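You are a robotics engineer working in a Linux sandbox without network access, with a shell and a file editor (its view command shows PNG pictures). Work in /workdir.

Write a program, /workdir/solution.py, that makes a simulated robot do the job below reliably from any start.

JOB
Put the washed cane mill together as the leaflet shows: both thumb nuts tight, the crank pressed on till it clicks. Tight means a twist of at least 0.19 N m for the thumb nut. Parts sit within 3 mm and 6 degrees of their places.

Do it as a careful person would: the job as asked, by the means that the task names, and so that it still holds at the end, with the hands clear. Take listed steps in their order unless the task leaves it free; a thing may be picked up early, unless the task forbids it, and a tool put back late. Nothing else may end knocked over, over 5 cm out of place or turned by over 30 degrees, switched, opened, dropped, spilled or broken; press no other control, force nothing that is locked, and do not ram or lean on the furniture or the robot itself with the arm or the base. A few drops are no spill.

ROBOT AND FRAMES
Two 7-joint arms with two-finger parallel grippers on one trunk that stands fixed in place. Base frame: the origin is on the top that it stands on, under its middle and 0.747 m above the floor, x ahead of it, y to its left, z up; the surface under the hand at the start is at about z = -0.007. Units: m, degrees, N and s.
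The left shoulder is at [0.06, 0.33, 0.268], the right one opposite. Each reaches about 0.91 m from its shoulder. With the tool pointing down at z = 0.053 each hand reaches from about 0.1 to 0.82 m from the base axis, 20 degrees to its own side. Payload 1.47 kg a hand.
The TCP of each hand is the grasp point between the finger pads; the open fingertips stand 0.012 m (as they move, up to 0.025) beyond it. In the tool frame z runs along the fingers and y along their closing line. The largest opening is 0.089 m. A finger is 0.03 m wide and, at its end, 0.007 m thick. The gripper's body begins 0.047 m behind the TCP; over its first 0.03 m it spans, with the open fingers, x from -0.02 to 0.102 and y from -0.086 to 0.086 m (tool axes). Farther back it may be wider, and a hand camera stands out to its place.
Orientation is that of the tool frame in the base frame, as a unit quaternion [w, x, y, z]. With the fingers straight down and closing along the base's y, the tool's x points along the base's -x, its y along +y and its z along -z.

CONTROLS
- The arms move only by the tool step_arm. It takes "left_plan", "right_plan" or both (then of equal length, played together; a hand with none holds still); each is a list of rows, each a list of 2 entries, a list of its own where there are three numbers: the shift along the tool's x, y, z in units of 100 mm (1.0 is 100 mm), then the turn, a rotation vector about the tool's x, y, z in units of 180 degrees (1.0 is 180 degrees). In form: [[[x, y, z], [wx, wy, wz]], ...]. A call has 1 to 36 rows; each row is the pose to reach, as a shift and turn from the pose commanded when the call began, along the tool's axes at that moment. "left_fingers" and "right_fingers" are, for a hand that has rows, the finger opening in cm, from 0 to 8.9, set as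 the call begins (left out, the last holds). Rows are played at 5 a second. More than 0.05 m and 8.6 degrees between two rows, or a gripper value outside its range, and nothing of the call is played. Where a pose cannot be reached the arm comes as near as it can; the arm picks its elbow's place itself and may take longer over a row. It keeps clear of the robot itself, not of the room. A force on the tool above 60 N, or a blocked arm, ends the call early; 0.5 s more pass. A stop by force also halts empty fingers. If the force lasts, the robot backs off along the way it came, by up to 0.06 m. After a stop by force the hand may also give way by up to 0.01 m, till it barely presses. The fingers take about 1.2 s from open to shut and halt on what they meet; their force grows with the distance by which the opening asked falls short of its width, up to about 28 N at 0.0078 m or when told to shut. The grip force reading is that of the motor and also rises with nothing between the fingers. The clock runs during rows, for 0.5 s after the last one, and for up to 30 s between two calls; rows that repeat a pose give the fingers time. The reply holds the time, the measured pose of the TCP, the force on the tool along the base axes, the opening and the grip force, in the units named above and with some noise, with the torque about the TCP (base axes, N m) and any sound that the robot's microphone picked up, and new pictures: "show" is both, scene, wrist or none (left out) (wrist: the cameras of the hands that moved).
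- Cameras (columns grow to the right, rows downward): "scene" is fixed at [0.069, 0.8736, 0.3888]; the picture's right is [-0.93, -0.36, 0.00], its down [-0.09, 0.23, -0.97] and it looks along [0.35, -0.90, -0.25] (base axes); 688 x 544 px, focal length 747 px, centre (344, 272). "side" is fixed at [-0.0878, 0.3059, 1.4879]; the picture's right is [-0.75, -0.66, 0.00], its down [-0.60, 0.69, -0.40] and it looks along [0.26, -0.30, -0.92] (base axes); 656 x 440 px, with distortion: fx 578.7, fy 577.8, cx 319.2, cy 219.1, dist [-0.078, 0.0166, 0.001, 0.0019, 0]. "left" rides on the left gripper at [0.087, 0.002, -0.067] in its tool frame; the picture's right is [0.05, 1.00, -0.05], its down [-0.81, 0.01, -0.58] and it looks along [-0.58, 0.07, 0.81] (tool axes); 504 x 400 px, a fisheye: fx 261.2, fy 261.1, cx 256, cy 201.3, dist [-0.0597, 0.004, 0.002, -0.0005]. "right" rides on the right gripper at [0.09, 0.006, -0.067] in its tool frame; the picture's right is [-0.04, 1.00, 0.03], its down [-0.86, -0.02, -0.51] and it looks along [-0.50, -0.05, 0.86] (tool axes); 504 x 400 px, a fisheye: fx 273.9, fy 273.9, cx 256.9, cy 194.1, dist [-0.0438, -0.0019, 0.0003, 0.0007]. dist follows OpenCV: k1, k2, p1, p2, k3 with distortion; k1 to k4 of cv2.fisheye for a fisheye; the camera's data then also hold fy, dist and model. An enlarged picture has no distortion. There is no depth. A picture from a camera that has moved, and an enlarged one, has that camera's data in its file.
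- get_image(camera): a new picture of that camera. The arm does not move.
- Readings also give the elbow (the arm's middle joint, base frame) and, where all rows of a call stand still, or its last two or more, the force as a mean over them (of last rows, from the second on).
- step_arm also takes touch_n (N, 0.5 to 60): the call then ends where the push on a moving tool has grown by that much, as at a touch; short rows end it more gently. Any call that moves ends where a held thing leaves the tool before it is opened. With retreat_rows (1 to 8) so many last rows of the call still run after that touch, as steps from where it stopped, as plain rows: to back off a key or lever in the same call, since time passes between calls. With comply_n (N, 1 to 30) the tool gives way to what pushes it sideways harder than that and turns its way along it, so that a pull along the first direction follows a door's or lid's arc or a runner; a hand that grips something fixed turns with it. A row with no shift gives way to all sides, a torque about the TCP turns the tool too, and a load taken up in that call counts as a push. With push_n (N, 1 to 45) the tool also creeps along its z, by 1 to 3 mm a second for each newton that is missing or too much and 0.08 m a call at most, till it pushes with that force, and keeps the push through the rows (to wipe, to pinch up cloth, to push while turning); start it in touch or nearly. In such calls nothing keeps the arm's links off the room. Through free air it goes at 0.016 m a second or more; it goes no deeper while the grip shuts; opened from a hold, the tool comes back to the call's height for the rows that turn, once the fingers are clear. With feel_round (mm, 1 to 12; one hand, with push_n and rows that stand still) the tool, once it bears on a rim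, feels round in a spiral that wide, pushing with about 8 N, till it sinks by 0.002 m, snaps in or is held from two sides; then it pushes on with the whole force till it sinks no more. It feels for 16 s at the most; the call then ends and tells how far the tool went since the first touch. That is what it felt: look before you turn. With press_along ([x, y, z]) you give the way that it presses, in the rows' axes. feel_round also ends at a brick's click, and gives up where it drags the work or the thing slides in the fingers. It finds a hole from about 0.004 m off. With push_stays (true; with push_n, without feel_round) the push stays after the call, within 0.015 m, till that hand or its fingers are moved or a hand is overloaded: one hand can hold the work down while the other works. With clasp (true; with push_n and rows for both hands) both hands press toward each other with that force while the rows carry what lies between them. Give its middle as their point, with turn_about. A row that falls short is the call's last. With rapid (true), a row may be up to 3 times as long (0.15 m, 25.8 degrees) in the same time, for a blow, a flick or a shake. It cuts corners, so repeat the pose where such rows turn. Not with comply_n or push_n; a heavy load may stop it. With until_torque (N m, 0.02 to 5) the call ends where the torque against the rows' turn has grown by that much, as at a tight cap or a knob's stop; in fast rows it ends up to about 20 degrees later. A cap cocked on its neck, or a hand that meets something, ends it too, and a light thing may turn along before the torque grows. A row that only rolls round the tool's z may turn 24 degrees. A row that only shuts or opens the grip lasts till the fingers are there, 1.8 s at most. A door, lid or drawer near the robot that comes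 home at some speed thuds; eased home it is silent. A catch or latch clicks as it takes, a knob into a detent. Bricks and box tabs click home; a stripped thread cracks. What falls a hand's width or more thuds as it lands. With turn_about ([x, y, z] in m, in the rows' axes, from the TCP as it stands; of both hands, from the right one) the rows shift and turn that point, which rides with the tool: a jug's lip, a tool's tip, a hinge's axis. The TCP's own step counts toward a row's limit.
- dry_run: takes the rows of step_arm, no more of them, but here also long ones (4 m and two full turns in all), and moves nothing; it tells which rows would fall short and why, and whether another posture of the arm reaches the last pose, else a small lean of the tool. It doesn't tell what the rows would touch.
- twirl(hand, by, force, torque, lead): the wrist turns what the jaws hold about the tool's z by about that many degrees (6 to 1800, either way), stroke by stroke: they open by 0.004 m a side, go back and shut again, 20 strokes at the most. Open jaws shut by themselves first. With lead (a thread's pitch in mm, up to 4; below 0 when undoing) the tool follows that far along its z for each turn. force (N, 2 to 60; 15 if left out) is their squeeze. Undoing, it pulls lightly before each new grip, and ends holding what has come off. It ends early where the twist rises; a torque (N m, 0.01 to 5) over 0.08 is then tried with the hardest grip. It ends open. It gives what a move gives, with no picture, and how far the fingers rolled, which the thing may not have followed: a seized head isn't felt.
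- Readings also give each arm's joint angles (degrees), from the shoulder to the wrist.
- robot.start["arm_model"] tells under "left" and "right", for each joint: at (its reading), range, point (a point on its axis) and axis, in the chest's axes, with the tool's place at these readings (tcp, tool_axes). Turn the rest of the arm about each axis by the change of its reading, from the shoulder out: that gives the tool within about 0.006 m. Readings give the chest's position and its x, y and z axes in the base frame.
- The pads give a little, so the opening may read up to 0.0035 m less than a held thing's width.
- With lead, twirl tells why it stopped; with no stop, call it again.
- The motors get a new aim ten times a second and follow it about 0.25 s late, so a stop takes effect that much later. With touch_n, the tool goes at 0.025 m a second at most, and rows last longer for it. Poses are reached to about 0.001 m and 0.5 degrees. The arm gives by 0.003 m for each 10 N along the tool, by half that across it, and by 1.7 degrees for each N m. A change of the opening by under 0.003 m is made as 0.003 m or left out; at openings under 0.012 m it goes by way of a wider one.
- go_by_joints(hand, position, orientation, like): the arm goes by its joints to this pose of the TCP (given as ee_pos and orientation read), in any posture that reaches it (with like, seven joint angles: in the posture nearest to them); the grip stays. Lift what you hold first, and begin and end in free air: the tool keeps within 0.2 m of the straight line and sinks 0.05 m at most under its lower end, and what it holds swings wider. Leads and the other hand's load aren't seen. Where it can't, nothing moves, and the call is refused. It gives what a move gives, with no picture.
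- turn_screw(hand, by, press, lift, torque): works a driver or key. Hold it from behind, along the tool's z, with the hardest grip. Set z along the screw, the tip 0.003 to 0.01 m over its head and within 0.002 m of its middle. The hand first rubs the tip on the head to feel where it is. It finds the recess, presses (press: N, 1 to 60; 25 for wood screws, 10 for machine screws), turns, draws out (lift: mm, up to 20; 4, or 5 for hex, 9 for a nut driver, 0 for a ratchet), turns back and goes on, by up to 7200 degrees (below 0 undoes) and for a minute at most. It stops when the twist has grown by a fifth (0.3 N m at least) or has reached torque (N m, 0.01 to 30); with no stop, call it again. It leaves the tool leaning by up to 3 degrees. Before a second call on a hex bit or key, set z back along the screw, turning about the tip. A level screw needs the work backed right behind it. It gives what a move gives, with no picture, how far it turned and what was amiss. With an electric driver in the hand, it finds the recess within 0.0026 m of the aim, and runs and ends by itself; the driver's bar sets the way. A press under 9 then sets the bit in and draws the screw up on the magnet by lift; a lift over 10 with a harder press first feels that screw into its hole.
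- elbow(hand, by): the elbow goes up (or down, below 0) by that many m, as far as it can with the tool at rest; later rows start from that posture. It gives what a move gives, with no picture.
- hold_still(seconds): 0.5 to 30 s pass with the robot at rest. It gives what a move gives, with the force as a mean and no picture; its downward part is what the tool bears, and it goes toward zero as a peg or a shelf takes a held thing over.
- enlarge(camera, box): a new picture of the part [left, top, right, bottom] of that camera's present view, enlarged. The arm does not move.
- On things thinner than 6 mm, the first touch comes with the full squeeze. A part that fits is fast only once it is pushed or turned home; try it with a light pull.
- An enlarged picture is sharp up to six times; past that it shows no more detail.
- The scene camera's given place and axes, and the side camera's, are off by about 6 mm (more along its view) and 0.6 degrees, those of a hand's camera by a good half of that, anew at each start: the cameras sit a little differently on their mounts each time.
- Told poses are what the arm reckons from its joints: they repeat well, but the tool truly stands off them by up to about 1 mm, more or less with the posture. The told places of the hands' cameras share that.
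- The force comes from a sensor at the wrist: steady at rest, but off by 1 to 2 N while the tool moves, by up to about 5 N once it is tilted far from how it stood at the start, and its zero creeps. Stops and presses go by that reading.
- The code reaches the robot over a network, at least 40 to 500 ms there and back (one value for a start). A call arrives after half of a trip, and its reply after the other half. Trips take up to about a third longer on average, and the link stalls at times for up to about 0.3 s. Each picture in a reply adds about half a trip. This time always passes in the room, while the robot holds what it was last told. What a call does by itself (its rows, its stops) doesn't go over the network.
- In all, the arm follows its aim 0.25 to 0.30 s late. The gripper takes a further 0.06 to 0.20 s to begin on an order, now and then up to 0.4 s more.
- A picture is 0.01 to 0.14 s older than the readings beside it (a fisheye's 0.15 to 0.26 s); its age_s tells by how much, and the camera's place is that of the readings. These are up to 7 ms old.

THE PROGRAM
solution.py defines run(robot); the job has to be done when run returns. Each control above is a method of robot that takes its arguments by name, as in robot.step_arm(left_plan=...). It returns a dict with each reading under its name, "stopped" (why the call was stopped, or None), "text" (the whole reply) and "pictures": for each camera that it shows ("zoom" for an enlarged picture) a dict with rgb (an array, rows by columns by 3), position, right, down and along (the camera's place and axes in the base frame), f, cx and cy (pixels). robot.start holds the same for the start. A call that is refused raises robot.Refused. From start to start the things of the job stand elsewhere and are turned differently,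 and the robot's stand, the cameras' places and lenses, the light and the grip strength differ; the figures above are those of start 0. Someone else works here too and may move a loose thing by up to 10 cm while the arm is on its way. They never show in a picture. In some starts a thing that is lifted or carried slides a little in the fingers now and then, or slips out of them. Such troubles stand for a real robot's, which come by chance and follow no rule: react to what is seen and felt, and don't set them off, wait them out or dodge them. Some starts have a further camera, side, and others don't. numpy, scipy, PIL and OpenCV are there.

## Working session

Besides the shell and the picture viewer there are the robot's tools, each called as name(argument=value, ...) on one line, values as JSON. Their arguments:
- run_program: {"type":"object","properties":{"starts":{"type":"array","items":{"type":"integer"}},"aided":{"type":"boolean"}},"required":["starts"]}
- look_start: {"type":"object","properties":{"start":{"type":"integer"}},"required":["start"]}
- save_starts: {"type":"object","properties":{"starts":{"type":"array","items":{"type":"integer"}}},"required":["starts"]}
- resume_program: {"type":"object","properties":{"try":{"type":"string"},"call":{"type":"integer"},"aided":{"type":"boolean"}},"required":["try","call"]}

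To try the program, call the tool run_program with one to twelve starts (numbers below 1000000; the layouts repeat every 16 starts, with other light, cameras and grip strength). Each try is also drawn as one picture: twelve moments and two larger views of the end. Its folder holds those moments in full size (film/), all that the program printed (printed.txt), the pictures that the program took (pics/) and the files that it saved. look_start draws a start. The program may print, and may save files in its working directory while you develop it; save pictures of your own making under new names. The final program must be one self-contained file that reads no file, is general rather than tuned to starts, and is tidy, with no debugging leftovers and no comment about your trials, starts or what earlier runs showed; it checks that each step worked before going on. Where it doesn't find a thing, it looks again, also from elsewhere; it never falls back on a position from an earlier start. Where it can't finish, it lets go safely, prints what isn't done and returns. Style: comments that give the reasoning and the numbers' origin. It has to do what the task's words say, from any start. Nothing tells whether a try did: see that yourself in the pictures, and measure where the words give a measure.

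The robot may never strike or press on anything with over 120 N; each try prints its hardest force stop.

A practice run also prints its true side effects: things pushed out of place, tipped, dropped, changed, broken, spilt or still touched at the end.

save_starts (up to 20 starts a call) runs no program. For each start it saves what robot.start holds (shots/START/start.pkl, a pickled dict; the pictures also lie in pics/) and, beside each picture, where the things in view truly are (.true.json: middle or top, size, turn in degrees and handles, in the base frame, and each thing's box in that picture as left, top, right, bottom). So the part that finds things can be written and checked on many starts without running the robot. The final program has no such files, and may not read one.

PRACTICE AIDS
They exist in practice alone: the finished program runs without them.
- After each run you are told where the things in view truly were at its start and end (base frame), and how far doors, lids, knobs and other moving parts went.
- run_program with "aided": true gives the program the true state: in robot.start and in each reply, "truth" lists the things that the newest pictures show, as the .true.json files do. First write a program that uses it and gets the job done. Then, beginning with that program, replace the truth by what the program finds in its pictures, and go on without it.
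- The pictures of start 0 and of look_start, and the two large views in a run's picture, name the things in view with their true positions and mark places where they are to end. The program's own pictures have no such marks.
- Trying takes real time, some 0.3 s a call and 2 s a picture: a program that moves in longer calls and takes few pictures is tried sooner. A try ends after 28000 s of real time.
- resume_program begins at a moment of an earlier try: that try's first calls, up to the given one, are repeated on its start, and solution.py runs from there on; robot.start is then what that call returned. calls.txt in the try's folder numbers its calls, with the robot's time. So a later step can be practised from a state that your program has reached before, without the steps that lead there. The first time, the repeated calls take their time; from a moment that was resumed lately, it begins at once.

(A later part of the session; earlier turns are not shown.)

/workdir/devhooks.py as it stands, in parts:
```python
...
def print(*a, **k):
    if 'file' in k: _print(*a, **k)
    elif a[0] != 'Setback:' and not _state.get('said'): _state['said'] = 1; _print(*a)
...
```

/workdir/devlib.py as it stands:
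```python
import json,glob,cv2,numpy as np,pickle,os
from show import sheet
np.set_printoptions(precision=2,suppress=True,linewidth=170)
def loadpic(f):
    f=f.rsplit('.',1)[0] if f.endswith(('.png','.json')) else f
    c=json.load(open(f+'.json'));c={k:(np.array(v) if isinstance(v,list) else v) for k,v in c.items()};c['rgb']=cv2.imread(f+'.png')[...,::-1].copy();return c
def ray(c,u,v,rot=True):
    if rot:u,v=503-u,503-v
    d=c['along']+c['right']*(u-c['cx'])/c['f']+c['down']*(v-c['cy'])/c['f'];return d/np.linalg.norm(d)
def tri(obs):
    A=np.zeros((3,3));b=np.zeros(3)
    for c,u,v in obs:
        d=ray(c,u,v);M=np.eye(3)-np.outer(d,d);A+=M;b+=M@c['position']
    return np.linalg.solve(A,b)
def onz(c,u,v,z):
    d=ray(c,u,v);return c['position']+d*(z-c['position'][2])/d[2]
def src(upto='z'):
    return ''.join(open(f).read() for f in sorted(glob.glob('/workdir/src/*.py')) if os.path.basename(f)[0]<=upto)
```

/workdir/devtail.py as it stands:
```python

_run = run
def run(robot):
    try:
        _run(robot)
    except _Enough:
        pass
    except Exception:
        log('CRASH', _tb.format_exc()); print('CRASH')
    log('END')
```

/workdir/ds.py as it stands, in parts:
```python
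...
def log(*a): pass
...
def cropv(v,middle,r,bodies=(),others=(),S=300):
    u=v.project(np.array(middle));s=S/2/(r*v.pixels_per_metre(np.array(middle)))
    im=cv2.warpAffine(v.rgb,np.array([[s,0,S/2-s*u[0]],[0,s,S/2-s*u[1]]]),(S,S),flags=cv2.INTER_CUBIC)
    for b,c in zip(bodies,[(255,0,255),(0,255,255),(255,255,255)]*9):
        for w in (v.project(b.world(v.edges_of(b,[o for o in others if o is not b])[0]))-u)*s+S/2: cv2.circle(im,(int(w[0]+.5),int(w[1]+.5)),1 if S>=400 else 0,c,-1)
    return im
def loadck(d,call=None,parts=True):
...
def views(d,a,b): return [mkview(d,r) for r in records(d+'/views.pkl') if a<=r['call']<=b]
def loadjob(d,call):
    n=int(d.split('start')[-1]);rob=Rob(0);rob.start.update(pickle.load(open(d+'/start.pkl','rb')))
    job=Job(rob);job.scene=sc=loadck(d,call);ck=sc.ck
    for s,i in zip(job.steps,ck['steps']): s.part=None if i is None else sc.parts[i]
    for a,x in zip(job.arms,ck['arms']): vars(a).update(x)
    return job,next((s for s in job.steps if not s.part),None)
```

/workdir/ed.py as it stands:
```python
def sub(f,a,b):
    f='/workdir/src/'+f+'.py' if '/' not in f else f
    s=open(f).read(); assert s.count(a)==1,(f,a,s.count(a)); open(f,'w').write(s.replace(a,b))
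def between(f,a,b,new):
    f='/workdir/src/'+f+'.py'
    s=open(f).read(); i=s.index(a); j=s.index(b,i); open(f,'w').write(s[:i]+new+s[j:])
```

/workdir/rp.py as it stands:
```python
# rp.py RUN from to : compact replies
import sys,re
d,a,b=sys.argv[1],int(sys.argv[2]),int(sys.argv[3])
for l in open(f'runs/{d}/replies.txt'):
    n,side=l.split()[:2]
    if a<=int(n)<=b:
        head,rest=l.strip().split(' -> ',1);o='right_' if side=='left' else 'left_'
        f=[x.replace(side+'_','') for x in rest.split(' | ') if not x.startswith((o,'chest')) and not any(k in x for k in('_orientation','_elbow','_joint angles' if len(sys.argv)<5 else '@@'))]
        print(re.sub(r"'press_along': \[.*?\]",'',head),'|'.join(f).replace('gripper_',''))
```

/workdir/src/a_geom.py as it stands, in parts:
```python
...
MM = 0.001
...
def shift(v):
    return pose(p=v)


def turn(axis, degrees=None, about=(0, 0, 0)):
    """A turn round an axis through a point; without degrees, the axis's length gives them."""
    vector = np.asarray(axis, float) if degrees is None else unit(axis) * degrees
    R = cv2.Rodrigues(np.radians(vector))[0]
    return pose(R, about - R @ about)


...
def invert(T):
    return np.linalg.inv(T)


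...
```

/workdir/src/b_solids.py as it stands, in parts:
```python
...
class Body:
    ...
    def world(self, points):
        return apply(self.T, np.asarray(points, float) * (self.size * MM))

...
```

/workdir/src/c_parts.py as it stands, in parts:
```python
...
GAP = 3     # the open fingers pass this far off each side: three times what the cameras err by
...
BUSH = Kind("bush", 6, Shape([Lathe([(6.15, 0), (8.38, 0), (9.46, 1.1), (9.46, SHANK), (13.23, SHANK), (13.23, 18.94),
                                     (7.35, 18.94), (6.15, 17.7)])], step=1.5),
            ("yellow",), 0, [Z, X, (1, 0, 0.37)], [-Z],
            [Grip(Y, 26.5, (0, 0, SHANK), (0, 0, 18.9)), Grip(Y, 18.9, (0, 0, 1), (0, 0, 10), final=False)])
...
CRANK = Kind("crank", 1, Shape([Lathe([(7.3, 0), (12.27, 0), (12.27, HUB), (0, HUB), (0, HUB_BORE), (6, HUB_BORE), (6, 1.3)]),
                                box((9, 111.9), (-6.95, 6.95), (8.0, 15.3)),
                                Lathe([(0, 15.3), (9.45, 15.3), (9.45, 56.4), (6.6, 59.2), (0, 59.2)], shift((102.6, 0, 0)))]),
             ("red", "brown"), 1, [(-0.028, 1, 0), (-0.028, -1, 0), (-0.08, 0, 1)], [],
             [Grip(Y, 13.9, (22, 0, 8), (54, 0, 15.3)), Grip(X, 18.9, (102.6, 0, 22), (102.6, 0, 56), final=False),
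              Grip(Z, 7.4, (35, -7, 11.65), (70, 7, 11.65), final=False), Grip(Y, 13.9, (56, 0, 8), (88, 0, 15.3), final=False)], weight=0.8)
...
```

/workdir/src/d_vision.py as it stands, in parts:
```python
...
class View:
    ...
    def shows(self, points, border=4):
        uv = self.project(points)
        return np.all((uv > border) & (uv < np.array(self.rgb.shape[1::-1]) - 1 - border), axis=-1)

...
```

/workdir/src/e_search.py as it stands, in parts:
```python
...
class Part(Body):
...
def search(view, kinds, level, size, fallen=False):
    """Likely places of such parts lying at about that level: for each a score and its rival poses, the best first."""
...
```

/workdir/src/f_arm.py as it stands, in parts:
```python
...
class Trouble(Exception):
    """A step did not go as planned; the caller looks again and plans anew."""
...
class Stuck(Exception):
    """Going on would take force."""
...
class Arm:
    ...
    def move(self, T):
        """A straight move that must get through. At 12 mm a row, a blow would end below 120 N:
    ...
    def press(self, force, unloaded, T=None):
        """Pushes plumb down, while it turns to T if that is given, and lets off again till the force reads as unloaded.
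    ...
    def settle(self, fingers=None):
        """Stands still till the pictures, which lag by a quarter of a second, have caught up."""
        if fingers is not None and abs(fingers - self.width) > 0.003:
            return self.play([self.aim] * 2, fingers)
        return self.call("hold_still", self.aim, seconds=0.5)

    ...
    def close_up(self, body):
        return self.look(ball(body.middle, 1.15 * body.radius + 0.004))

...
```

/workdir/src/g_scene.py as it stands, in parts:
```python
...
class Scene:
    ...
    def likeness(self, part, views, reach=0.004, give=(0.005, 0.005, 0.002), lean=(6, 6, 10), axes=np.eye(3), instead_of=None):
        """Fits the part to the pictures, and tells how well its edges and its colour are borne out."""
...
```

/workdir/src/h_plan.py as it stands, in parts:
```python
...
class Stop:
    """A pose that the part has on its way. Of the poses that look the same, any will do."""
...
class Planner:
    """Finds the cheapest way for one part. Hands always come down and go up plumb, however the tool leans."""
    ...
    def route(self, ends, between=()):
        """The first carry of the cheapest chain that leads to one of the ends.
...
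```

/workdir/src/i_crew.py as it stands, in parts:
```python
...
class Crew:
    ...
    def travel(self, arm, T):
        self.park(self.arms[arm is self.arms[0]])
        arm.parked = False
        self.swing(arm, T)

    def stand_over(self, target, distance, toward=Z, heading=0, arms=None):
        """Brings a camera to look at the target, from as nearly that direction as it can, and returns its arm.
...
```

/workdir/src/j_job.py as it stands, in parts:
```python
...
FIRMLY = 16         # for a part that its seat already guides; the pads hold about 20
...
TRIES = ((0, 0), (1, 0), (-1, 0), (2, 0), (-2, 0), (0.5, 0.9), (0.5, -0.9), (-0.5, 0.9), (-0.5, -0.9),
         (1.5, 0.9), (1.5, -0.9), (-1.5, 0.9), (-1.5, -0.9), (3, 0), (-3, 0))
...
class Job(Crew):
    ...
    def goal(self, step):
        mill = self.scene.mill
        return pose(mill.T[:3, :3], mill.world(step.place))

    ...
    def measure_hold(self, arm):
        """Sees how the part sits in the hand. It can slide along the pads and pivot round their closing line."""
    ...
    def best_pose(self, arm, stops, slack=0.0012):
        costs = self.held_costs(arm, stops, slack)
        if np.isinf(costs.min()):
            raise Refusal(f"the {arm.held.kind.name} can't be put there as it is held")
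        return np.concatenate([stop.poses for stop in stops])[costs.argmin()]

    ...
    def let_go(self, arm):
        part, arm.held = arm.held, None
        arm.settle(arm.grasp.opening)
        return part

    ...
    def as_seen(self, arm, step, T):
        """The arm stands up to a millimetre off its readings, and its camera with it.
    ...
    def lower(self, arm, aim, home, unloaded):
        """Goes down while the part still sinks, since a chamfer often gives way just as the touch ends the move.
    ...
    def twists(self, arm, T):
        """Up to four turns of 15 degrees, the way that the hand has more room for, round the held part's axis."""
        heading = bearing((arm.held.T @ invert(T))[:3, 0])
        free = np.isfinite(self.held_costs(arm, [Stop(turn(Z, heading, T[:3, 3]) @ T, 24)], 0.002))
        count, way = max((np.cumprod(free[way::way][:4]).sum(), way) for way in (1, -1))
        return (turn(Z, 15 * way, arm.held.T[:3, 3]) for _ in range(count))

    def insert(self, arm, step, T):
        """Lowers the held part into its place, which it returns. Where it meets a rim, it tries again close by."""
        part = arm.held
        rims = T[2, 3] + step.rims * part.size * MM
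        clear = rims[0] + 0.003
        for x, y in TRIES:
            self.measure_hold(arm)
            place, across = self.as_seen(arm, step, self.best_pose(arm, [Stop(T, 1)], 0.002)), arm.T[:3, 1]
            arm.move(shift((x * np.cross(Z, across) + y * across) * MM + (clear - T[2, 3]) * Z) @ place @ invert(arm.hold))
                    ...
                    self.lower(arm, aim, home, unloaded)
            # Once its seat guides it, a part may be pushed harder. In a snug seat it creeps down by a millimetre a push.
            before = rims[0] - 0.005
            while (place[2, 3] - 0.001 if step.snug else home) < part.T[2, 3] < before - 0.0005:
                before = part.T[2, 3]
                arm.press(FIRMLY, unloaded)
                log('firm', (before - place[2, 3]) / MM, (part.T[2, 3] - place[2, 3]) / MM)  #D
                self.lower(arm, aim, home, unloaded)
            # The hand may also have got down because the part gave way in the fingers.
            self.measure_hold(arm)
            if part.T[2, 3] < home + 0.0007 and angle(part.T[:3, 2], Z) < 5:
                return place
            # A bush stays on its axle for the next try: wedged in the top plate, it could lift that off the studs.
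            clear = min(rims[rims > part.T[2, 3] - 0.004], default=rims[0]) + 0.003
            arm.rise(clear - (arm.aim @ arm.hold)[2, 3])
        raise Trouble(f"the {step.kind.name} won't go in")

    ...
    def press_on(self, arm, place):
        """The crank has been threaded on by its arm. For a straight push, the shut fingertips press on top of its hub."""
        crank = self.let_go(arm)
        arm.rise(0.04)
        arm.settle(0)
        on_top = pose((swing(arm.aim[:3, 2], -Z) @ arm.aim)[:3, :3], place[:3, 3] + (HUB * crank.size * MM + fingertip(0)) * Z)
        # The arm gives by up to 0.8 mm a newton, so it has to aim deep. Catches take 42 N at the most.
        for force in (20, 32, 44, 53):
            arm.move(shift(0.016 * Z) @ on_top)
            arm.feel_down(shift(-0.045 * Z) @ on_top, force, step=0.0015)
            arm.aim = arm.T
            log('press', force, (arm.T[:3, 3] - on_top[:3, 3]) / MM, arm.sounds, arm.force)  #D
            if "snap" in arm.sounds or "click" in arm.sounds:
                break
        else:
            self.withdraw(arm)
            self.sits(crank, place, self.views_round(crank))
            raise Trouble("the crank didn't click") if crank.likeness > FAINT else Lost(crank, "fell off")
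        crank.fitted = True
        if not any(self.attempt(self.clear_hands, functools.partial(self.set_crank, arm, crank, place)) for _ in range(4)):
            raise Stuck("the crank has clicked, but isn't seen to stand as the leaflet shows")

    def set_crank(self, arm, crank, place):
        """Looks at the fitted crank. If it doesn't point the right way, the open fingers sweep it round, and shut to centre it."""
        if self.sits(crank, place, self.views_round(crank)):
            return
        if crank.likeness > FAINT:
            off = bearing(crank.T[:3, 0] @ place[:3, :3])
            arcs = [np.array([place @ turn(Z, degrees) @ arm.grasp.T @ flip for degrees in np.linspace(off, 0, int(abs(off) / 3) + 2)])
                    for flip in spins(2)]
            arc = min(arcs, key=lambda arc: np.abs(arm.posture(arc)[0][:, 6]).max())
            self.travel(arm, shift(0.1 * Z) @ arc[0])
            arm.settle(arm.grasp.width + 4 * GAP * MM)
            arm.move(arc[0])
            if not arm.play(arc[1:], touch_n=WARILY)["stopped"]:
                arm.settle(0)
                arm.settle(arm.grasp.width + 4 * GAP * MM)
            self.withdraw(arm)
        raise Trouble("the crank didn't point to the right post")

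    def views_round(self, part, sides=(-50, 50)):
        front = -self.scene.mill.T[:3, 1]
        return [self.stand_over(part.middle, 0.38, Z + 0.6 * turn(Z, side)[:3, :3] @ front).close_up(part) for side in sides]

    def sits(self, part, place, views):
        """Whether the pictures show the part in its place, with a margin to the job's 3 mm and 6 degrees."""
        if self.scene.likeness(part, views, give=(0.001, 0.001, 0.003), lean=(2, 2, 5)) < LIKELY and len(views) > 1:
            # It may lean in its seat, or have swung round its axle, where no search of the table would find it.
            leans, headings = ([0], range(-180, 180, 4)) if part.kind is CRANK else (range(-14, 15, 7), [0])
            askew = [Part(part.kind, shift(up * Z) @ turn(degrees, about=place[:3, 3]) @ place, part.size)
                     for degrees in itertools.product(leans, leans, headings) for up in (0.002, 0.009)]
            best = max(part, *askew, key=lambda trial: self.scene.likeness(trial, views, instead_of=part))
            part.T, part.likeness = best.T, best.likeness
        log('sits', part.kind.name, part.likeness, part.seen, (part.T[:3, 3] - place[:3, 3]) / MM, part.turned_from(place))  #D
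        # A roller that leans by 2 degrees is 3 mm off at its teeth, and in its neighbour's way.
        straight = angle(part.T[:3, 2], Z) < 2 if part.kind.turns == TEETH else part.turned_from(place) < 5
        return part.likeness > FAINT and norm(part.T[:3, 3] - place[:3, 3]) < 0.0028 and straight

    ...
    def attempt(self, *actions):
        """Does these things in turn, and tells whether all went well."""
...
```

```bash
cd /workdir && export OPENBLAS_NUM_THREADS=1 && cat > t_tmp.py <<'E'
from ds import *
d='runs/037_start9'
V=views(d,605,900)
sc=loadck(d,700)
P=sc.mill.world((0,0,150))
S=[v for v in V if v.shows(P)]
print([(v.r['call']) for v in S])
ims=[]
for v in S[-18:]:
    im=np.ascontiguousarray(cropv(v,P,.035,S=220)[::-1,::-1]); cv2.putText(im,str(v.r['call']),(5,20),0,.6,(255,0,255),2); ims.append(im)
while len(ims)%6: ims.append(0*ims[0])
cv2.imwrite('v/a.png',np.vstack([np.hstack(ims[i:i+6]) for i in range(0,len(ims),6)])[...,::-1])
E
python3 t_tmp.py | cut -c1-700; python3 rp.py 037_start9 825 837 | cut -c1-260
```

```text
[606, 609, 655, 698, 723, 795, 820, 823, 824, 827, 841, 844]
825 right step_arm {'touch_n': 8} t: 1823.3|ee_pos: [0.3293, 0.0844, 0.2134]|ft_force: [0.2, 0.3, -0.4]|torque: [0.01, 0.04, 0.02]|width: 0.0152|force: 27.9|right joints allow a turn about the tool's z of: [210.0, -150.0]
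826 right step_arm {'touch_n': 6} t: 1827.1|ee_pos: [0.3295, 0.0844, 0.1992]|ft_force: [0.4, 0.5, -0.9]|torque: [-0.06, 0.01, 0.02]|width: 0.0152|force: 27.9|right joints allow a turn about the tool's z of: [210.0, -150.0]
828 right step_arm {'right_fingers': 1.9920950266855832} t: 1829.0|ee_pos: [0.3295, 0.0845, 0.1993]|ft_force: [0.1, 0.7, 0.2]|mean force: [0.18, 0.5, -0.2]|torque: [-0.1, 0.02, 0.02]|width: 0.0196|force: 0.1|right joints allow a turn about the tool's z of: [21
829 right step_arm {} t: 1830.7|ee_pos: [0.3293, 0.0844, 0.2399]|ft_force: [0.1, 0.3, 0.0]|torque: [-0.05, 0.01, 0.02]|width: 0.0196|force: 0.2|right joints allow a turn about the tool's z of: [210.0, -150.0]
830 right step_arm {'right_fingers': 0.0} t: 1832.2|ee_pos: [0.3292, 0.0844, 0.2397]|ft_force: [0.1, 0.3, 0.1]|mean force: [0.13, 0.45, 0.04]|torque: [-0.05, 0.01, 0.02]|width: 0.0|force: 22.7|right joints allow a turn about the tool's z of: [210.0, -150.0]
831 right step_arm {'touch_n': 8} t: 1834.6|ee_pos: [0.3301, 0.1167, 0.221]|ft_force: [0.3, 0.0, 0.4]|torque: [-0.01, 0.04, 0.03]|width: 0.0|force: 22.3|right joints allow a turn about the tool's z of: [210.0, -150.0]
832 right step_arm {'touch_n': 20} t: 1839.4|ee_pos: [0.3307, 0.1172, 0.2069]|ft_force: [0.1, 0.3, 1.4]|torque: [-0.02, 0.06, 0.03]|width: 0.0|force: 22.9|right joints allow a turn about the tool's z of: [210.0, -150.0]|stopped in row 20 (right hand): the forc
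833 right step_arm {} t: 1840.7|ee_pos: [0.329, 0.1152, 0.2201]|ft_force: [0.2, 0.5, 0.0]|torque: [-0.07, 0.03, 0.02]|width: 0.0|force: 22.9|right joints allow a turn about the tool's z of: [210.0, -150.0]
834 right step_arm {'touch_n': 32} t: 1846.3|ee_pos: [0.3295, 0.116, 0.2069]|ft_force: [-0.3, 0.2, 1.6]|torque: [-0.03, 0.02, 0.01]|width: 0.0|force: 22.6|right joints allow a turn about the tool's z of: [210.0, -150.0]|stopped in row 24 (right hand): the forc
835 right step_arm {} t: 1847.7|ee_pos: [0.33, 0.1155, 0.2208]|ft_force: [0.2, 0.3, 0.2]|torque: [-0.04, 0.02, 0.01]|width: 0.0|force: 22.7|right joints allow a turn about the tool's z of: [210.0, -150.0]
836 right step_arm {'touch_n': 44} t: 1854.4|ee_pos: [0.33, 0.1162, 0.2058]|ft_force: [0.1, -0.5, 1.2]|torque: [-0.03, 0.07, 0.03]|width: 0.0|force: 22.1|right joints allow a turn about the tool's z of: [210.0, -150.0]|heard: snap|stopped in row 30 (right hand
837 right step_arm {} t: 1857.1|ee_pos: [0.3305, 0.1154, 0.3044]|ft_force: [0.3, 0.4, -0.1]|torque: [-0.05, 0.05, 0.02]|width: 0.0|force: 22.8|right joints allow a turn about the tool's z of: [200.0, -140.0]
```

View /workdir/v/a.png

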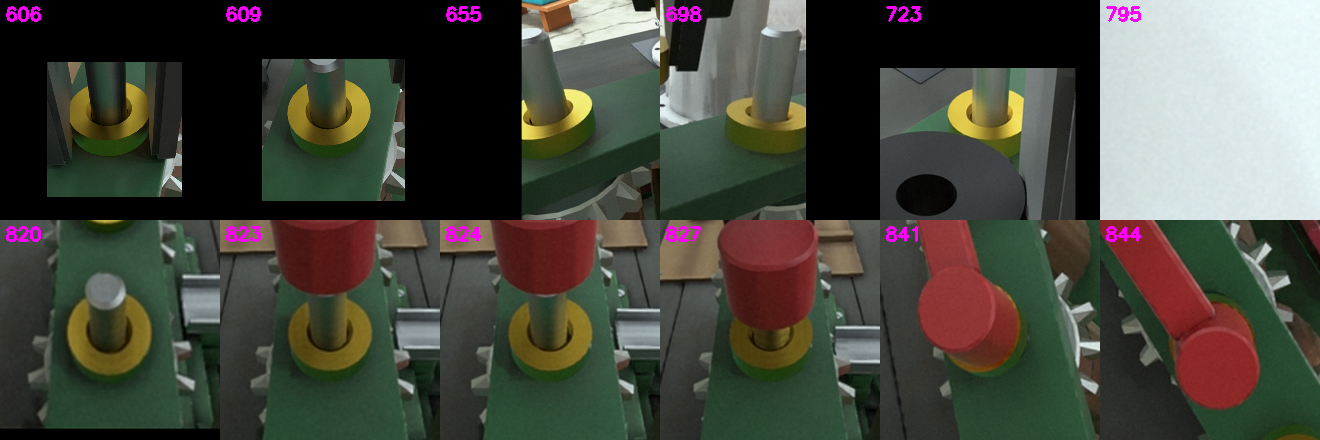

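```bash
cd /workdir && cat build.sh; sed -n '/def call/,$p' src/f_arm.py | grep -v "^$"; ls; cat src/z_* 2>/dev/null | head -5
```

```text
#!/bin/bash
# build.sh dev ["python lines"]  |  build.sh final
cd /workdir
if [ "$1" = final ]; then cat src/*.py | grep -v '#D$' > solution.py
else (cat src/*.py devhooks.py; echo "$2"; cat devtail.py) > solution.py; fi
python3 -c "import solution" && wc -l solution.py
    def call(self, control, aim=None, **arguments):
        """Rows count from the commanded pose, which isn't told: it is kept track of as `aim`."""
        try:
            reply = self.read(getattr(self.robot, control)(**arguments))
        except self.robot.Refused as refusal:
            raise Refusal(f"{control} was refused: {refusal}") from None
        self.aim = self.T if aim is None or reply["stopped"] else aim
        self.sounds += " ".join(line for line in reply["text"].splitlines() if line.startswith("heard"))
        if self.held:
            self.held.T = self.T @ self.hold
            if "left the tool" in (reply["stopped"] or "") or self.width < 0.4 * self.grasp.width:
                part, self.held = self.held, None
                raise Lost(part, "slipped out of the fingers")
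        return reply
    def posture(self, T):
        """Joint angles for tool poses with the elbow straight up, whether they are in easy reach, and points along the forearm."""
        x, z = T[..., :3, 0], T[..., :3, 2]
        wrist = flange = T[..., :3, 3] - WRIST_BACK * z - self.shoulder
        for i in range(10):
            out, length = unit(wrist * [1, 1, 0]), np.clip(norm(wrist), 0.06, UPPER_ARM + FOREARM - 1e-4)
            rise = np.arcsin(unit(wrist)[..., 2])
            upper = rise + np.arccos((UPPER_ARM ** 2 + length ** 2 - FOREARM ** 2) / (2 * UPPER_ARM * length))
            fore = (rise - np.arccos((FOREARM ** 2 + length ** 2 - UPPER_ARM ** 2) / (2 * FOREARM * length))
                    - np.radians(FORE_SKEW))
            along, hinge = out * np.cos(fore)[..., None] + Z * np.sin(fore)[..., None], np.cross(out, Z)
            offset = unit(along - dot(along, z)[..., None] * z if i else np.cross(hinge, z))
            change = flange - WRIST_OUT * offset - wrist
            wrist = wrist + change * (0.6 if i else 1)
        bent = np.cross(z, offset)
        j2 = 90 - np.degrees(upper) - UPPER_SKEW
        j5 = np.degrees(np.arctan2(dot(np.cross(hinge, bent), along), dot(hinge, bent)))
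        j7 = np.degrees(np.arctan2(dot(np.cross(offset, x), z), dot(offset, x)))
        joints = np.stack([bearing(out), j2, 0 * j2, 90 - j2 - np.degrees(fore), j5, angle(along, z), j7], -1)
        # Keep off the stretched and the folded arm, the straight wrist, the own column and the joints' ends.
        easy = ((norm(wrist) < 0.635) & (norm(wrist[..., :2]) > 0.125) & (norm(change) < 0.003)
                & np.all((joints > [-115, -90, -1, 0, -125, 13, -174]) & (joints < [115, 100, 1, 178.5, 125, 150, 174]), axis=-1))
        elbow = UPPER_ARM * (out * np.cos(upper)[..., None] + Z * np.sin(upper)[..., None])
        return joints, easy, self.shoulder + np.array([wrist + share * (elbow - wrist) for share in (0, 0.2, 0.4, 0.6, 0.8, 1)])
    def tool_at(self, joints):
        T = pose(np.transpose(self.model["tool_axes"]), self.model["tcp"])
        for point, axis, degrees in reversed(list(zip(self.model["point"], self.model["axis"],
                                                      self.signs * joints - self.model["at"]))):
            T = turn(axis, degrees, np.array(point)) @ T
        return shift(self.chest) @ T
    def balls(self, T, width, gap_mm=0):
        """Middles and radii of the balls that stand for the hand, its camera and the forearm."""
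        hand = np.vstack([hand_balls(round(width / MM), gap_mm), np.c_[apply(self.mount, CAMERA[:, :3]), CAMERA[:, 3]]])
        forearm = np.moveaxis(self.posture(T)[2], 0, -2)
        return np.concatenate([apply(T, hand[:, :3]), forearm], axis=-2), np.r_[hand[:, 3], [0.055] * 6]
    def elbow_room(self, middles, radii):
        """The gap that such balls leave to this arm's upper link, to its column, and to the other arm, which waits upright.
        The distances are those at which dry_run begins to refuse."""
        hand, upper = middles[..., :-6, :] - self.shoulder, middles[..., -1:, :] - self.shoulder
        along = np.clip(dot(hand, upper) / UPPER_ARM ** 2, 0, 1)
        own = np.minimum(norm(hand - along[..., None] * upper) - 0.072, norm(hand[..., :2]) - 0.085) - radii[:-6]
        other = norm(middles[..., :2] - self.shoulder[:2] * [1, -1]) - radii - np.where(middles[..., 2] > 0.19, 0.13, 0.085)
        return np.minimum(own.min(-1), other.min(-1))
    def held_out(self, azimuth, radius):
        return shift(self.shoulder) @ turn(Z, azimuth) @ shift((radius, 0, 0.11)) @ DOWN
    def swing_to(self, T, halvings=2):
        """By the joints, which also puts the elbow back up: under rows alone it drifts sideways.
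        Where the even way strays 0.2 m from the straight line or sinks by 0.05, the robot would pick another, so it is halved."""
        way = np.array([self.tool_at(joints) for joints in np.linspace(self.joints, self.posture(T)[0], 9)])
        points = way[:, :3, 3]
        if halvings and (norm(points[4] - points[::8].mean(0)) > 0.14 or points[:, 2].min() < points[::8, 2].min() - 0.03):
            self.swing_to(way[4], halvings - 1)
            return self.swing_to(T, halvings - 1)
        x, y, z, w = Rotation.from_matrix(T[:3, :3]).as_quat().tolist()
        reply = self.call("go_by_joints", T, hand=self.side, position=T[:3, 3].tolist(), orientation=[w, x, y, z],
                          like=(self.signs * self.posture(T)[0]).tolist())
        if reply["stopped"]:
            raise Trouble(reply["stopped"])
    def play(self, poses, fingers=None, **options):
        if fingers is not None:
            options[self.side + "_fingers"] = float(np.clip(fingers, 0, WIDEST) * 100)
        for i in range(0, len(poses), 36):
            steps = invert(self.aim) @ np.array(poses[i:i + 36])
            rows = np.stack([steps[:, :3, 3] * 10, turn_vector(steps) / 180], axis=1)
            reply = self.call("step_arm", self.aim @ steps[-1], **{self.side + "_plan": rows.tolist()}, **options)
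            if reply["stopped"]:
                break
        return reply
    def move(self, T):
        """A straight move that must get through. At 12 mm a row, a blow would end below 120 N:
        60 N at the stop, and 50 N more for the 15 mm that the arm runs on. On the way down, a touch ends it."""
        options = {"touch_n": WARILY} if T[2, 3] < self.aim[2, 3] - 0.002 else {}
        if stopped := self.play(line(self.aim, T, 0.012) + [T], **options)["stopped"]:
            raise Trouble(stopped)
        log('home', (self.T[:3, 3] - T[:3, 3]) / MM, turn_vector(self.T @ invert(T)))  #D
        if norm(self.T[:3, 3] - T[:3, 3]) > 0.005:
            self.aim = self.T
            self.shunned.append(T)
            raise Trouble("the arm fell short of its aim")
        # The arm ends some 0.4 mm off, mostly by chance, so only a share of that is put down to sag.
        self.aim = blend(T, self.T, 0.25)
    def rise(self, height):
        self.move(shift(height * Z) @ self.aim)
    def feel_down(self, T, force, step=0.001):
        """Lines up over T and creeps down to it; tells whether something pushed back on the way."""
        start = shift((self.aim - T)[2, 3] * Z) @ T
        if not np.allclose(start, self.aim, atol=[0.01, 0.01, 0.01, 0.0003]):
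            self.play(line(self.aim, start, 0.002))
        stopped = self.play(line(self.aim, T, step), touch_n=force)["stopped"]
        if stopped:
            self.aim = shift((self.T - T)[2, 3] * Z) @ T
        return bool(stopped)
    def press(self, force, unloaded, T=None):
        """Pushes plumb down, while it turns to T if that is given, and lets off again till the force reads as unloaded.
        The push leaves the aim up to 0.8 mm deeper for each newton; with no load, the aim is where the tool is."""
        rows = [self.aim] * 10 if T is None else line(self.aim, T, 0.002, 4) + [T]
        self.play(rows, push_n=force, press_along=(-self.aim[2, :3]).tolist())
        log('pressed', force, self.T[:3, 3] / MM, self.force - unloaded, self.torque)  #D
        for _ in range(12):
            if norm(load := self.force - unloaded) > 2.5:
                self.play([shift(GIVE * load) @ self.aim] * 2)
        self.aim = pose(self.aim[:3, :3], self.T[:3, 3])
    def settle(self, fingers=None):
        """Stands still till the pictures, which lag by a quarter of a second, have caught up."""
        if fingers is not None and abs(fingers - self.width) > 0.003:
            return self.play([self.aim] * 2, fingers)
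        return self.call("hold_still", self.aim, seconds=0.5)
    def look(self, points):
        """An enlarged picture that takes in these points."""
        q = apply(invert(self.T @ self.mount @ self.correction), np.asarray(points))
        off_axis = np.arctan2(norm(q[:, :2]), q[:, 2])
        bent = off_axis * np.polyval([*self.lens["dist"][::-1], 1], off_axis ** 2)
        uv = unit(q[:, :2]) * bent[:, None] * [self.lens["f"], self.lens["fy"]] + [self.lens["cx"], self.lens["cy"]]
        limit = np.array(self.lens["rgb"].shape[1::-1])
        # No use in enlarging over six times; a box that is too wide can't be undistorted.
        half = np.clip(np.ptp(uv, axis=0).max() / 2, limit[0] / 12, 170)
        middle = np.clip((uv.min(0) + uv.max(0)) / 2, half, limit - half)
        box = [int(v) for v in (*(middle - half), *(middle + half))]
        picture = self.robot.enlarge(camera=self.side, box=box)["pictures"]["zoom"]
        # The camera's pose is told with more digits than the tool's; the mount's place improves with each reading.
        told = camera_pose(picture)
        T = told @ invert(self.mount)
        self.mount = shift(0.1 * (T[:3, 3] - self.T[:3, 3]) @ T[:3, :3]) @ self.mount
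        self.T = told @ invert(self.mount)
        return View(picture, told @ self.correction, self.screens(self.T, self.width), self.gains)
    def close_up(self, body):
        return self.look(ball(body.middle, 1.15 * body.radius + 0.004))
    def faces(self, points):
        camera = self.T @ self.mount
        return angle(points - camera[:3, 3], camera[:3, 2]) < 42
    def screens(self, T, width):
        """What the arm itself puts in its camera's way: the fingers and the upper link."""
        link = shift(self.shoulder) @ swing(Z, self.posture(T)[2][-1] - self.shoulder)
        return [Body(UPPER_LINK, link), *(Body(finger_shape(round(width / MM)), T @ turn(Z, a)) for a in (0, 180))]
def ball(middle, radius):
    return middle + radius * np.vstack([np.eye(3), -np.eye(3)])
def line(A, B, step, degrees=8):
    """Rows from A to B (without A), at most a step and so many degrees apart."""
    n = int(max(norm(B[:3, 3] - A[:3, 3]) / step, norm(turn_vector(B @ invert(A))) / degrees)) + 1
    return [blend(A, B, (i + 1) / n) for i in range(n)]
build.sh
cal0.pkl
cal0.py
cal0_old.pkl
calsight.pkl
crank0.pkl
det.pkl
devhooks.py
devlib.py
devtail.py
dimfit.py
ds.py
ed.py
fit_crank.py
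fit_mill.py
fit_mill2.py
fit_more.py
fit_parts.py
ins.py
lg.sh
mill_fit.pkl
mosaic.py
p_cap.py
p_col.py
p_nut.py
p_self.py
p_show.py
p_show2.py
p_small.py
p_survey.py
p_yaw.py
pics
probe2.py
probe3.py
probe_base.py
rec.pkl
res.py
rp.py
runs
shots
show.py
solution.py
src
st.py
start0
survey_probe.py
t0.py
t1.py
t2.py
t_103.py
t_43.py
t_all.py
t_b14.py
t_cal.py
t_cal2.py
t_cal3.py
t_cam.py
t_ch.py
t_ch2.py
t_ch3.py
t_clear.py
t_col.py
t_col2.py
t_col3.py
t_col4.py
t_cv.py
t_cv2.py
t_det.py
t_det2.py
t_det3.py
t_f.py
t_f103.py
t_fall.py
t_hold.py
t_host.py
t_marg.py
t_new.py
t_p2.py
t_plan.py
t_prof.py
t_rec.py
t_self.py
t_sh.py
t_sits.py
t_st.py
t_stn.py
t_tmp.py
t_via.py
t_x.py
tile.py
v
vv.py
```

```bash
cd /workdir && cat devhooks.py devtail.py | cut -c1-220; cat src/d_vision.py | sed -n '/^def fit/,$p'
```

```text
# ---- dev only
import pickle, time as _time, traceback as _tb
np.set_printoptions(precision=2, suppress=True, linewidth=200)
_state = dict(t=0.0, n=0, calls=0, truth=None)
def log(*a):
    print(f"[{_state['t']:.0f}s c{_state['calls']} cpu{_time.process_time():.0f}]", *[round(float(x), 2) if isinstance(x, (float, np.floating)) else np.array(x) if isinstance(x, list) else x for x in a], file=open('log.t
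_call, _look = Arm.call, Arm.look
def _dcall(self, control, aim=None, **k):
    _state['calls'] += 1
    try: r = _call(self, control, aim, **k)
    except Refusal as e:
        _state['calls'] -= 1; log('REFUSED', str(e)[:200], self.side, k.get('position'), k.get('like')); raise
    _state['t'] = r['t']
    opts = {a: b for a, b in k.items() if not a.endswith('_plan') and a not in ('position', 'orientation', 'like', 'hand')}
    print(_state['calls'], self.side, control, opts, '->', r['text'].replace('\n', ' | '), file=open('replies.txt', 'a'))
    return r
def _dlook(self, points):
    _state['calls'] += 1
    v = _look(self, points)
    v.n = _state['n'] = _state['n'] + 1
    with open('views.pkl', 'ab') as f:
        pickle.dump(dict(n=v.n, call=_state['calls'], side=self.side, T=self.T, w=self.width, C=v.T, gains=self.gains, f=v.f, cx=v.centre[0] + .5, cy=v.centre[1] + .5), f)
    return v
Arm.call, Arm.look = _dcall, _dlook
# checkpoints: state before each carry, for resume_program (RESUME = path of a ck file)
import os as _os
RESUME = None
def _checkpoint(self):
    sc = self.scene
    pickle.dump(dict(calls=_state['calls'], M=sc.mill.T, stand=getattr(sc, 'stand', None), size=sc.mill.size, parts=[(p.kind.name, p.T, p.fitted, p.likeness) for p in sc.parts],
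                     steps=[sc.parts.index(s.part) if s.part else None for s in self.steps],
                     arms=[dict(mount=a.mount, correction=a.correction, gains=a.gains, parked=a.parked) for a in self.arms]), open(f"ck{_state['calls']}.pkl", 'wb'))
    if not _os.path.exists('start.pkl'):
        st = self.arms[0].robot.start
        pickle.dump(dict(arm_model=st['arm_model'], pictures={s: st['pictures'][s] for s in ('left', 'right')}), open('start.pkl', 'wb'))
Job.checkpoint = _checkpoint
def restore(job, f):
    ck = pickle.load(open(f, 'rb')); sc = job.scene; sc.mill = Part(MILL, ck['M'], ck['size']); K = {k.name: k for k in KINDS}
    sc.stand = ck.get('stand') or [(x, 202 + y, z) for x in (119, 551) for y, z in LEAFLET_SECTION]; sc.furniture.append(Shape([Convex(sc.stand)], step=10))
    for k, T, fitted, like in ck['parts']:
        p = Part(K[k], T, ck['size']); p.fitted, p.likeness = fitted, like; sc.parts.append(p)
    for s, i in zip(job.steps, ck['steps']): s.part = None if i is None else sc.parts[i]
    for a, d in zip(job.arms, ck['arms']): vars(a).update(d)
    _state['calls'] = ck['calls']
_init, _look_round, _advance = Job.__init__, Job.look_round, Job.advance
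def _dinit(self, robot):
    if RESUME: robot.start.update(pickle.load(open(_os.path.dirname(RESUME) + '/start.pkl', 'rb')))
    _init(self, robot)
Job.__init__ = _dinit
Job.look_round = lambda self: restore(self, RESUME) if RESUME else _look_round(self)
UPTO = 99
class _Enough(Exception): pass
def _dadvance(self, step):
    if self.steps.index(step) >= UPTO: raise _Enough
    _advance(self, step)
Job.advance = _dadvance
_print = print
def print(*a, **k):
    if 'file' in k: _print(*a, **k)
    elif a[0] != 'Setback:' and not _state.get('said'): _state['said'] = 1; _print(*a)
MESS = ()
def _mess(self):
    sc = self.scene
    for part in [p for K in (NUT, FEED_PLATE, CHUTE, STRAINER) for p in sc.parts if p.kind is K]:
        for rest in ([swing(X, Z), turn(Y, 180)] if part.kind in (NUT, STRAINER) else part.kind.falls[:1]):
            def go():
                pl = Planner(self, part); ends = pl.resting_stops([rest], above=0.008)
                for _ in range(2):
                    c = Planner(self, part).route(ends, pl.resting_stops([part.attitude]))
                    if not c.arm: raise Trouble('mess: no route')
                    log('== mess', part.kind.name, c.cost)
                    self.take(c); self.set_down(c.arm, [c.stop])
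                    if c.stop in ends: break
            if part in sc.parts: self.attempt(self.clear_hands, go); self.attempt(self.clear_hands, self.seek)
    for p in [p for p in sc.parts if p.kind in (NUT, FEED_PLATE, CHUTE, STRAINER)]:
        log('messed', p.kind.name, p.middle / MM, angle(p.T[:3, 2], Z)); sc.forget(p)
    sc.doubts = []
def _dlook_round(self):
    restore(self, RESUME) if RESUME else _look_round(self)
    if int(_os.getcwd().split('start')[-1]) in MESS: _mess(self)
Job.look_round = _dlook_round

_run = run
def run(robot):
    try:
        _run(robot)
    except _Enough:
        pass
    except Exception:
        log('CRASH', _tb.format_exc()); print('CRASH')
    log('END')
def fit(body, views, others=(), reach=0.004, give=(0.01,) * 3, lean=(10.0,) * 3, axes=np.eye(3)):
    """Moves the body so that its edges lie on those in the pictures; returns the share of them that do,
    in the direction where it is least: a plank's joint or a board's rim bears out one direction alone.

    give (m) and lean (degrees), along and round `axes`, say how far the first guess may be off."""
    guess, pivot, count = body.T, body.middle, 6 + 2 * len(views)
    # Pictures from different postures disagree by 0.15 % of their distance, so each may slide that far.
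    slides = np.repeat([0.0015 * view.f if len(views) > 1 else 0.01 for view in views], 2)
    stiffness, slid = 1 / np.r_[give, np.radians(lean), slides] ** 2, np.zeros(len(slides))
    reaches = [reach * 0.55 ** i for i in range(9) if reach * 0.55 ** i > 0.0007] + [0.0005, 0.0005]
    edges, seen_at = [], None
    body.support = body.seen = body.evidence = 0
    for reach in reaches:
        if seen_at is None or norm(apply(body.T - seen_at, body.shape.corners * MM)).max() > 0.004:
            edges, seen_at = [view.edges_of(body, others) for view in views], body.T
        rows = []
        for i, (view, (points, tangents)) in enumerate(zip(views, edges)):
            if len(points) > 5:
                world, J = body.world(points), np.zeros((len(points), count))
                offset, contrast, across, slope = view.find_edges(world, tangents @ body.T[:3, :3].T, reach,
                                                                  slid[2 * i:2 * i + 2])
                # An edge is good to half a pixel, and the drawing to 0.1 mm.
                scale = view.pixels_per_metre(world)
                noise = np.hypot(0.5, 0.0001 * scale)
                J[:, :3], J[:, 3:6], J[:, 6 + 2 * i:8 + 2 * i] = slope @ axes, np.cross(world - body.middle, slope) @ axes, across
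                rows.append(np.column_stack([J / noise[:, None], offset / noise, contrast,
                                             np.maximum(reach * scale / noise, 4)]))
        if not rows:
            return 0.0
        rows = np.vstack(rows)
        J, (offset, contrast, limit) = rows[:, :count], rows[:, count:].T
        gone = np.r_[(body.middle - pivot) @ axes, np.radians(turn_vector(body.T @ invert(guess))) @ axes, slid]
        move = np.zeros(count)
        for tight in (1.2, 0.8, 0.6, 0.6):
            weight = contrast / (contrast + 10) * np.maximum(1 - ((offset - J @ move) / (tight * limit)) ** 2, 0) ** 2
            # Neighbouring points err together, and coarse rounds are less sure than fine ones.
            weight *= 0.2 * (4 / limit) ** 2
            move = np.linalg.solve((J.T * weight) @ J + np.diag(stiffness), (J.T * weight) @ offset - stiffness * gone)
        body.T = shift(axes @ move[:3]) @ turn(axes @ np.degrees(move[3:6]), about=body.middle) @ body.T
        slid += move[6:]
    found, normals = (contrast > 0) & (np.abs(offset - J @ move) < 2.5), unit(J[:, :3])
    slack = 0.12 * len(found) * np.eye(3)
    shares = np.linalg.solve(normals.T @ normals + slack, normals[found].T @ normals[found] + found.mean() * slack)
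    body.support, body.seen = np.linalg.eigvals(shares).real.min(), len(found)
    body.evidence = 2 * found.sum() - len(found)
    return body.support
```

```bash
cd /workdir && export OPENBLAS_NUM_THREADS=1 && cat > t_up.py <<'E'
from ds import *
import re
for d in sys.argv[1:]:
    d='runs/'+d
    L=[l for l in open(d+'/log.txt') if 'sits crank' in l]
    if not L: continue
    c=int(re.search(r' c(\d+) ',L[-1]).group(1))
    job,step=loadjob(d,c); sc=job.scene
    V=views(d,c-12,c)[-2:]
    crank=next(p for p in sc.parts if p.kind is CRANK); crank.T=job.goal(step); crank.fitted=True
    job.sits(crank,job.goal(step),V)
    s=[s for s in job.steps if s.kind is BUSH][3]; place=job.goal(s)
    out=[]
    for up in np.arange(0,0.0105,0.002):
        t=Part(BUSH,shift(up*Z)@place,s.part.size)
        sc.likeness(t,V,0.0015,(0.0005,0.0005,0.001),(1,1,1),instead_of=s.part)
        out.append('%4.1f:%.2f/%d/%d'%((t.T[2,3]-place[2,3])/MM,t.likeness,t.evidence,t.seen))
    print(d[5:],*out)
E
python3 t_up.py 037_start9 037_start43 037_start101 037_start14 037_start16 037_start20 037_start22 036_start30 036_start27 036_start103
```

```text
037_start9  0.1:0.00/12/56  2.0:0.12/-31/97  4.1:0.00/-34/94  6.6:0.00/48/90  7.9:0.00/20/60  9.8:0.00/16/54
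037_start43  0.5:0.88/56/62  2.0:0.83/87/111  3.5:0.86/86/108  5.7:0.73/62/106  7.3:0.76/61/99 10.1:0.60/29/91
037_start101  0.3:0.90/47/53  1.7:0.72/55/101  3.0:0.73/61/99  6.1:0.30/-2/98  8.3:0.58/25/97  9.7:0.59/29/95
037_start14  0.5:0.96/59/61  1.9:0.80/70/104  3.4:0.77/65/103  5.7:0.67/48/102  8.6:0.52/8/100 10.0:0.51/13/95
037_start16 -0.8:0.58/25/59  1.9:0.86/77/97  4.1:0.79/70/96  5.5:0.76/58/88  7.1:0.73/54/84 10.0:0.50/14/82
037_start20  0.5:0.96/61/63  1.8:0.88/85/103  3.0:0.87/84/100  6.4:0.30/-8/96  8.4:0.57/24/90  9.6:0.58/23/87
037_start22  0.6:0.96/57/59  1.6:0.92/93/103  2.7:0.89/90/102  5.9:0.72/58/98  8.4:0.00/19/95  9.5:0.55/26/86
036_start30  0.1:0.94/58/62  1.5:0.78/69/103  2.9:0.83/73/101  5.5:0.50/28/98  8.2:0.47/10/92  9.6:0.00/6/90
036_start27  0.0:0.92/56/60  1.5:0.85/84/104  3.6:0.72/59/101  6.5:0.58/24/96  8.0:0.62/35/81  9.5:0.00/36/78
036_start103  0.3:1.00/56/56  1.4:0.88/83/99  2.5:0.88/80/96  6.4:0.00/9/91  8.1:0.00/35/67  9.2:0.66/31/69
```

```bash
cd /workdir && export OPENBLAS_NUM_THREADS=1 && cat > e1.py <<'E'
from ed import *
between('j_job','''    def insert(self, arm, step, T):''','''            # The hand may also have got down''','''    def work_in(self, arm, step, place):
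        """Gets the held part as far down into its place as it will go without being lifted."""
        part, unloaded = arm.held, arm.force
        aim, home = place[2, 3] + step.aim * MM, place[2, 3] + step.proud * MM
        self.lower(arm, aim, home, unloaded)
        # Twisting takes up the friction, so that a round part slides down its chamfer.
        # Besides, a bush isn't quite round: it binds in its hole over 35 degrees of a quarter turn.
        for twist in () if step.kind.turns else self.twists(arm, self.goal(step)):
            if part.T[2, 3] > home:
                log('twist')  #D
                arm.press(4, unloaded, twist @ arm.aim)
                self.lower(arm, aim, home, unloaded)
        # Once its seat guides it, a part may be pushed harder. In a snug seat it creeps down by a millimetre a push.
        before = place[2, 3] + step.rims[0] * part.size * MM - 0.005
        while (place[2, 3] - 0.001 if step.snug else home) < part.T[2, 3] < before - 0.0005:
            before = part.T[2, 3]
            arm.press(FIRMLY, unloaded)
            log('firm', (before - place[2, 3]) / MM, (part.T[2, 3] - place[2, 3]) / MM)  #D
            self.lower(arm, aim, home, unloaded)

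    def insert(self, arm, step, T):
        """Lowers the held part into its place, which it returns. Where it meets a rim, it tries again close by."""
        part = arm.held
        rims = T[2, 3] + step.rims * part.size * MM
        clear = rims[0] + 0.003
        for x, y in TRIES:
            self.measure_hold(arm)
            place, across = self.as_seen(arm, step, self.best_pose(arm, [Stop(T, 1)], 0.002)), arm.T[:3, 1]
            arm.move(shift((x * np.cross(Z, across) + y * across) * MM + (clear - T[2, 3]) * Z) @ place @ invert(arm.hold))
            log('try', (x, y))  #D
            self.work_in(arm, step, place)
''')
sub('j_job','''if part.T[2, 3] < home + 0.0007 and angle''','''if part.T[2, 3] < place[2, 3] + (step.proud + 0.7) * MM and angle''')
sub('j_job','''        if not any(self.attempt(self.clear_hands, functools.partial(self.set_crank, arm, crank, place)) for _ in range(4)):
            raise Stuck("the crank has clicked, but isn't seen to stand as the leaflet shows")
''','''        checks = self.clear_hands, functools.partial(self.set_crank, arm, crank, place, arm.grasp), self.seat_bush
        if not any(self.attempt(*checks) for _ in range(7)):
            raise Stuck("the crank has clicked, but it and the bush under it aren't seen to stand as the leaflet shows")
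''')
sub('j_job','def set_crank(self, arm, crank, place):','def set_crank(self, arm, crank, place, grasp):')
sub('j_job','turn(Z, degrees) @ arm.grasp.T @ flip','turn(Z, degrees) @ grasp.T @ flip')
sub('j_job','''            arm.settle(arm.grasp.width + 4 * GAP * MM)
            arm.move(arc[0])''','''            arm.settle(grasp.width + 4 * GAP * MM)
            arm.move(arc[0])''')
sub('j_job','''                arm.settle(arm.grasp.width + 4 * GAP * MM)''','''                arm.settle(grasp.width + 4 * GAP * MM)''')
between('j_job','''    def views_round(self''','''    def sits(self''','''    def seat_bush(self):
        """Pressing the crank on can drive the bush under it up. Then the fingers reach past the hub, and take it down by its flange."""
        step = next(s for s in self.steps[::-1] if s.kind is BUSH and not s.place[0])
        bush, place = step.part, self.goal(step)
        views, bush.T = self.views_round(bush, (-25, 25), slope=1), place
        trials = [Part(BUSH, shift(up * MM * Z) @ place, bush.size) for up in range(11)]
        seen = max(trials, key=lambda trial: self.scene.likeness(trial, views, 0.0015, (0.0005,) * 3, (1, 1, 1), instead_of=bush))
        proud = (seen.T - place)[2, 3]
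        log('under the crank', proud / MM, [trial.likeness for trial in trials], [trial.evidence for trial in trials])  #D
        if proud < 0.0025:
            return
        carry = Planner(self, bush).route([Stop(place, 24, final=True)])
        if not (arm := carry.arm):
            raise Trouble("the fingers can't get at the bush under the crank")
        self.travel(arm, shift(0.11 * Z) @ carry.tool)
        arm.settle(carry.grasp.opening)
        arm.move(shift(proud * Z) @ carry.tool)
        unloaded = arm.force  #D
        arm.settle(0)
        log('closed', arm.width / MM, arm.force - unloaded)  #D
        arm.held, arm.hold, arm.grasp = bush, invert(carry.grasp.T), carry.grasp
        try:
            self.work_in(arm, step, place)
        finally:
            self.let_go(arm)
        raise Trouble("the bush under the crank stood proud")

    def views_round(self, part, sides=(-50, 50), slope=0.6):
        front = -self.scene.mill.T[:3, 1]
        return [self.stand_over(part.middle, 0.38, Z + slope * turn(Z, side)[:3, :3] @ front).close_up(part) for side in sides]

''')
E
python3 e1.py; cat ed.py; sed -n '/def work_in/,/def screw_on/p' src/j_job.py | tail -22
```

```text
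def sub(f,a,b):
    f='/workdir/src/'+f+'.py' if '/' not in f else f
    s=open(f).read(); assert s.count(a)==1,(f,a,s.count(a)); open(f,'w').write(s.replace(a,b))
def between(f,a,b,new):
    f='/workdir/src/'+f+'.py'
    s=open(f).read(); i=s.index(a); j=s.index(b,i); open(f,'w').write(s[:i]+new+s[j:])

    def insert(self, arm, step, T):
        """Lowers the held part into its place, which it returns. Where it meets a rim, it tries again close by."""
        part = arm.held
        rims = T[2, 3] + step.rims * part.size * MM
        clear = rims[0] + 0.003
        for x, y in TRIES:
            self.measure_hold(arm)
            place, across = self.as_seen(arm, step, self.best_pose(arm, [Stop(T, 1)], 0.002)), arm.T[:3, 1]
            arm.move(shift((x * np.cross(Z, across) + y * across) * MM + (clear - T[2, 3]) * Z) @ place @ invert(arm.hold))
            log('try', (x, y))  #D
            self.work_in(arm, step, place)
            # The hand may also have got down because the part gave way in the fingers.
            self.measure_hold(arm)
            if part.T[2, 3] < place[2, 3] + (step.proud + 0.7) * MM and angle(part.T[:3, 2], Z) < 5:
                return place
            # A bush stays on its axle for the next try: wedged in the top plate, it could lift that off the studs.
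            clear = min(rims[rims > part.T[2, 3] - 0.004], default=rims[0]) + 0.003
            arm.rise(clear - (arm.aim @ arm.hold)[2, 3])
        raise Trouble(f"the {step.kind.name} won't go in")

    def screw_on(self, arm, place):
```

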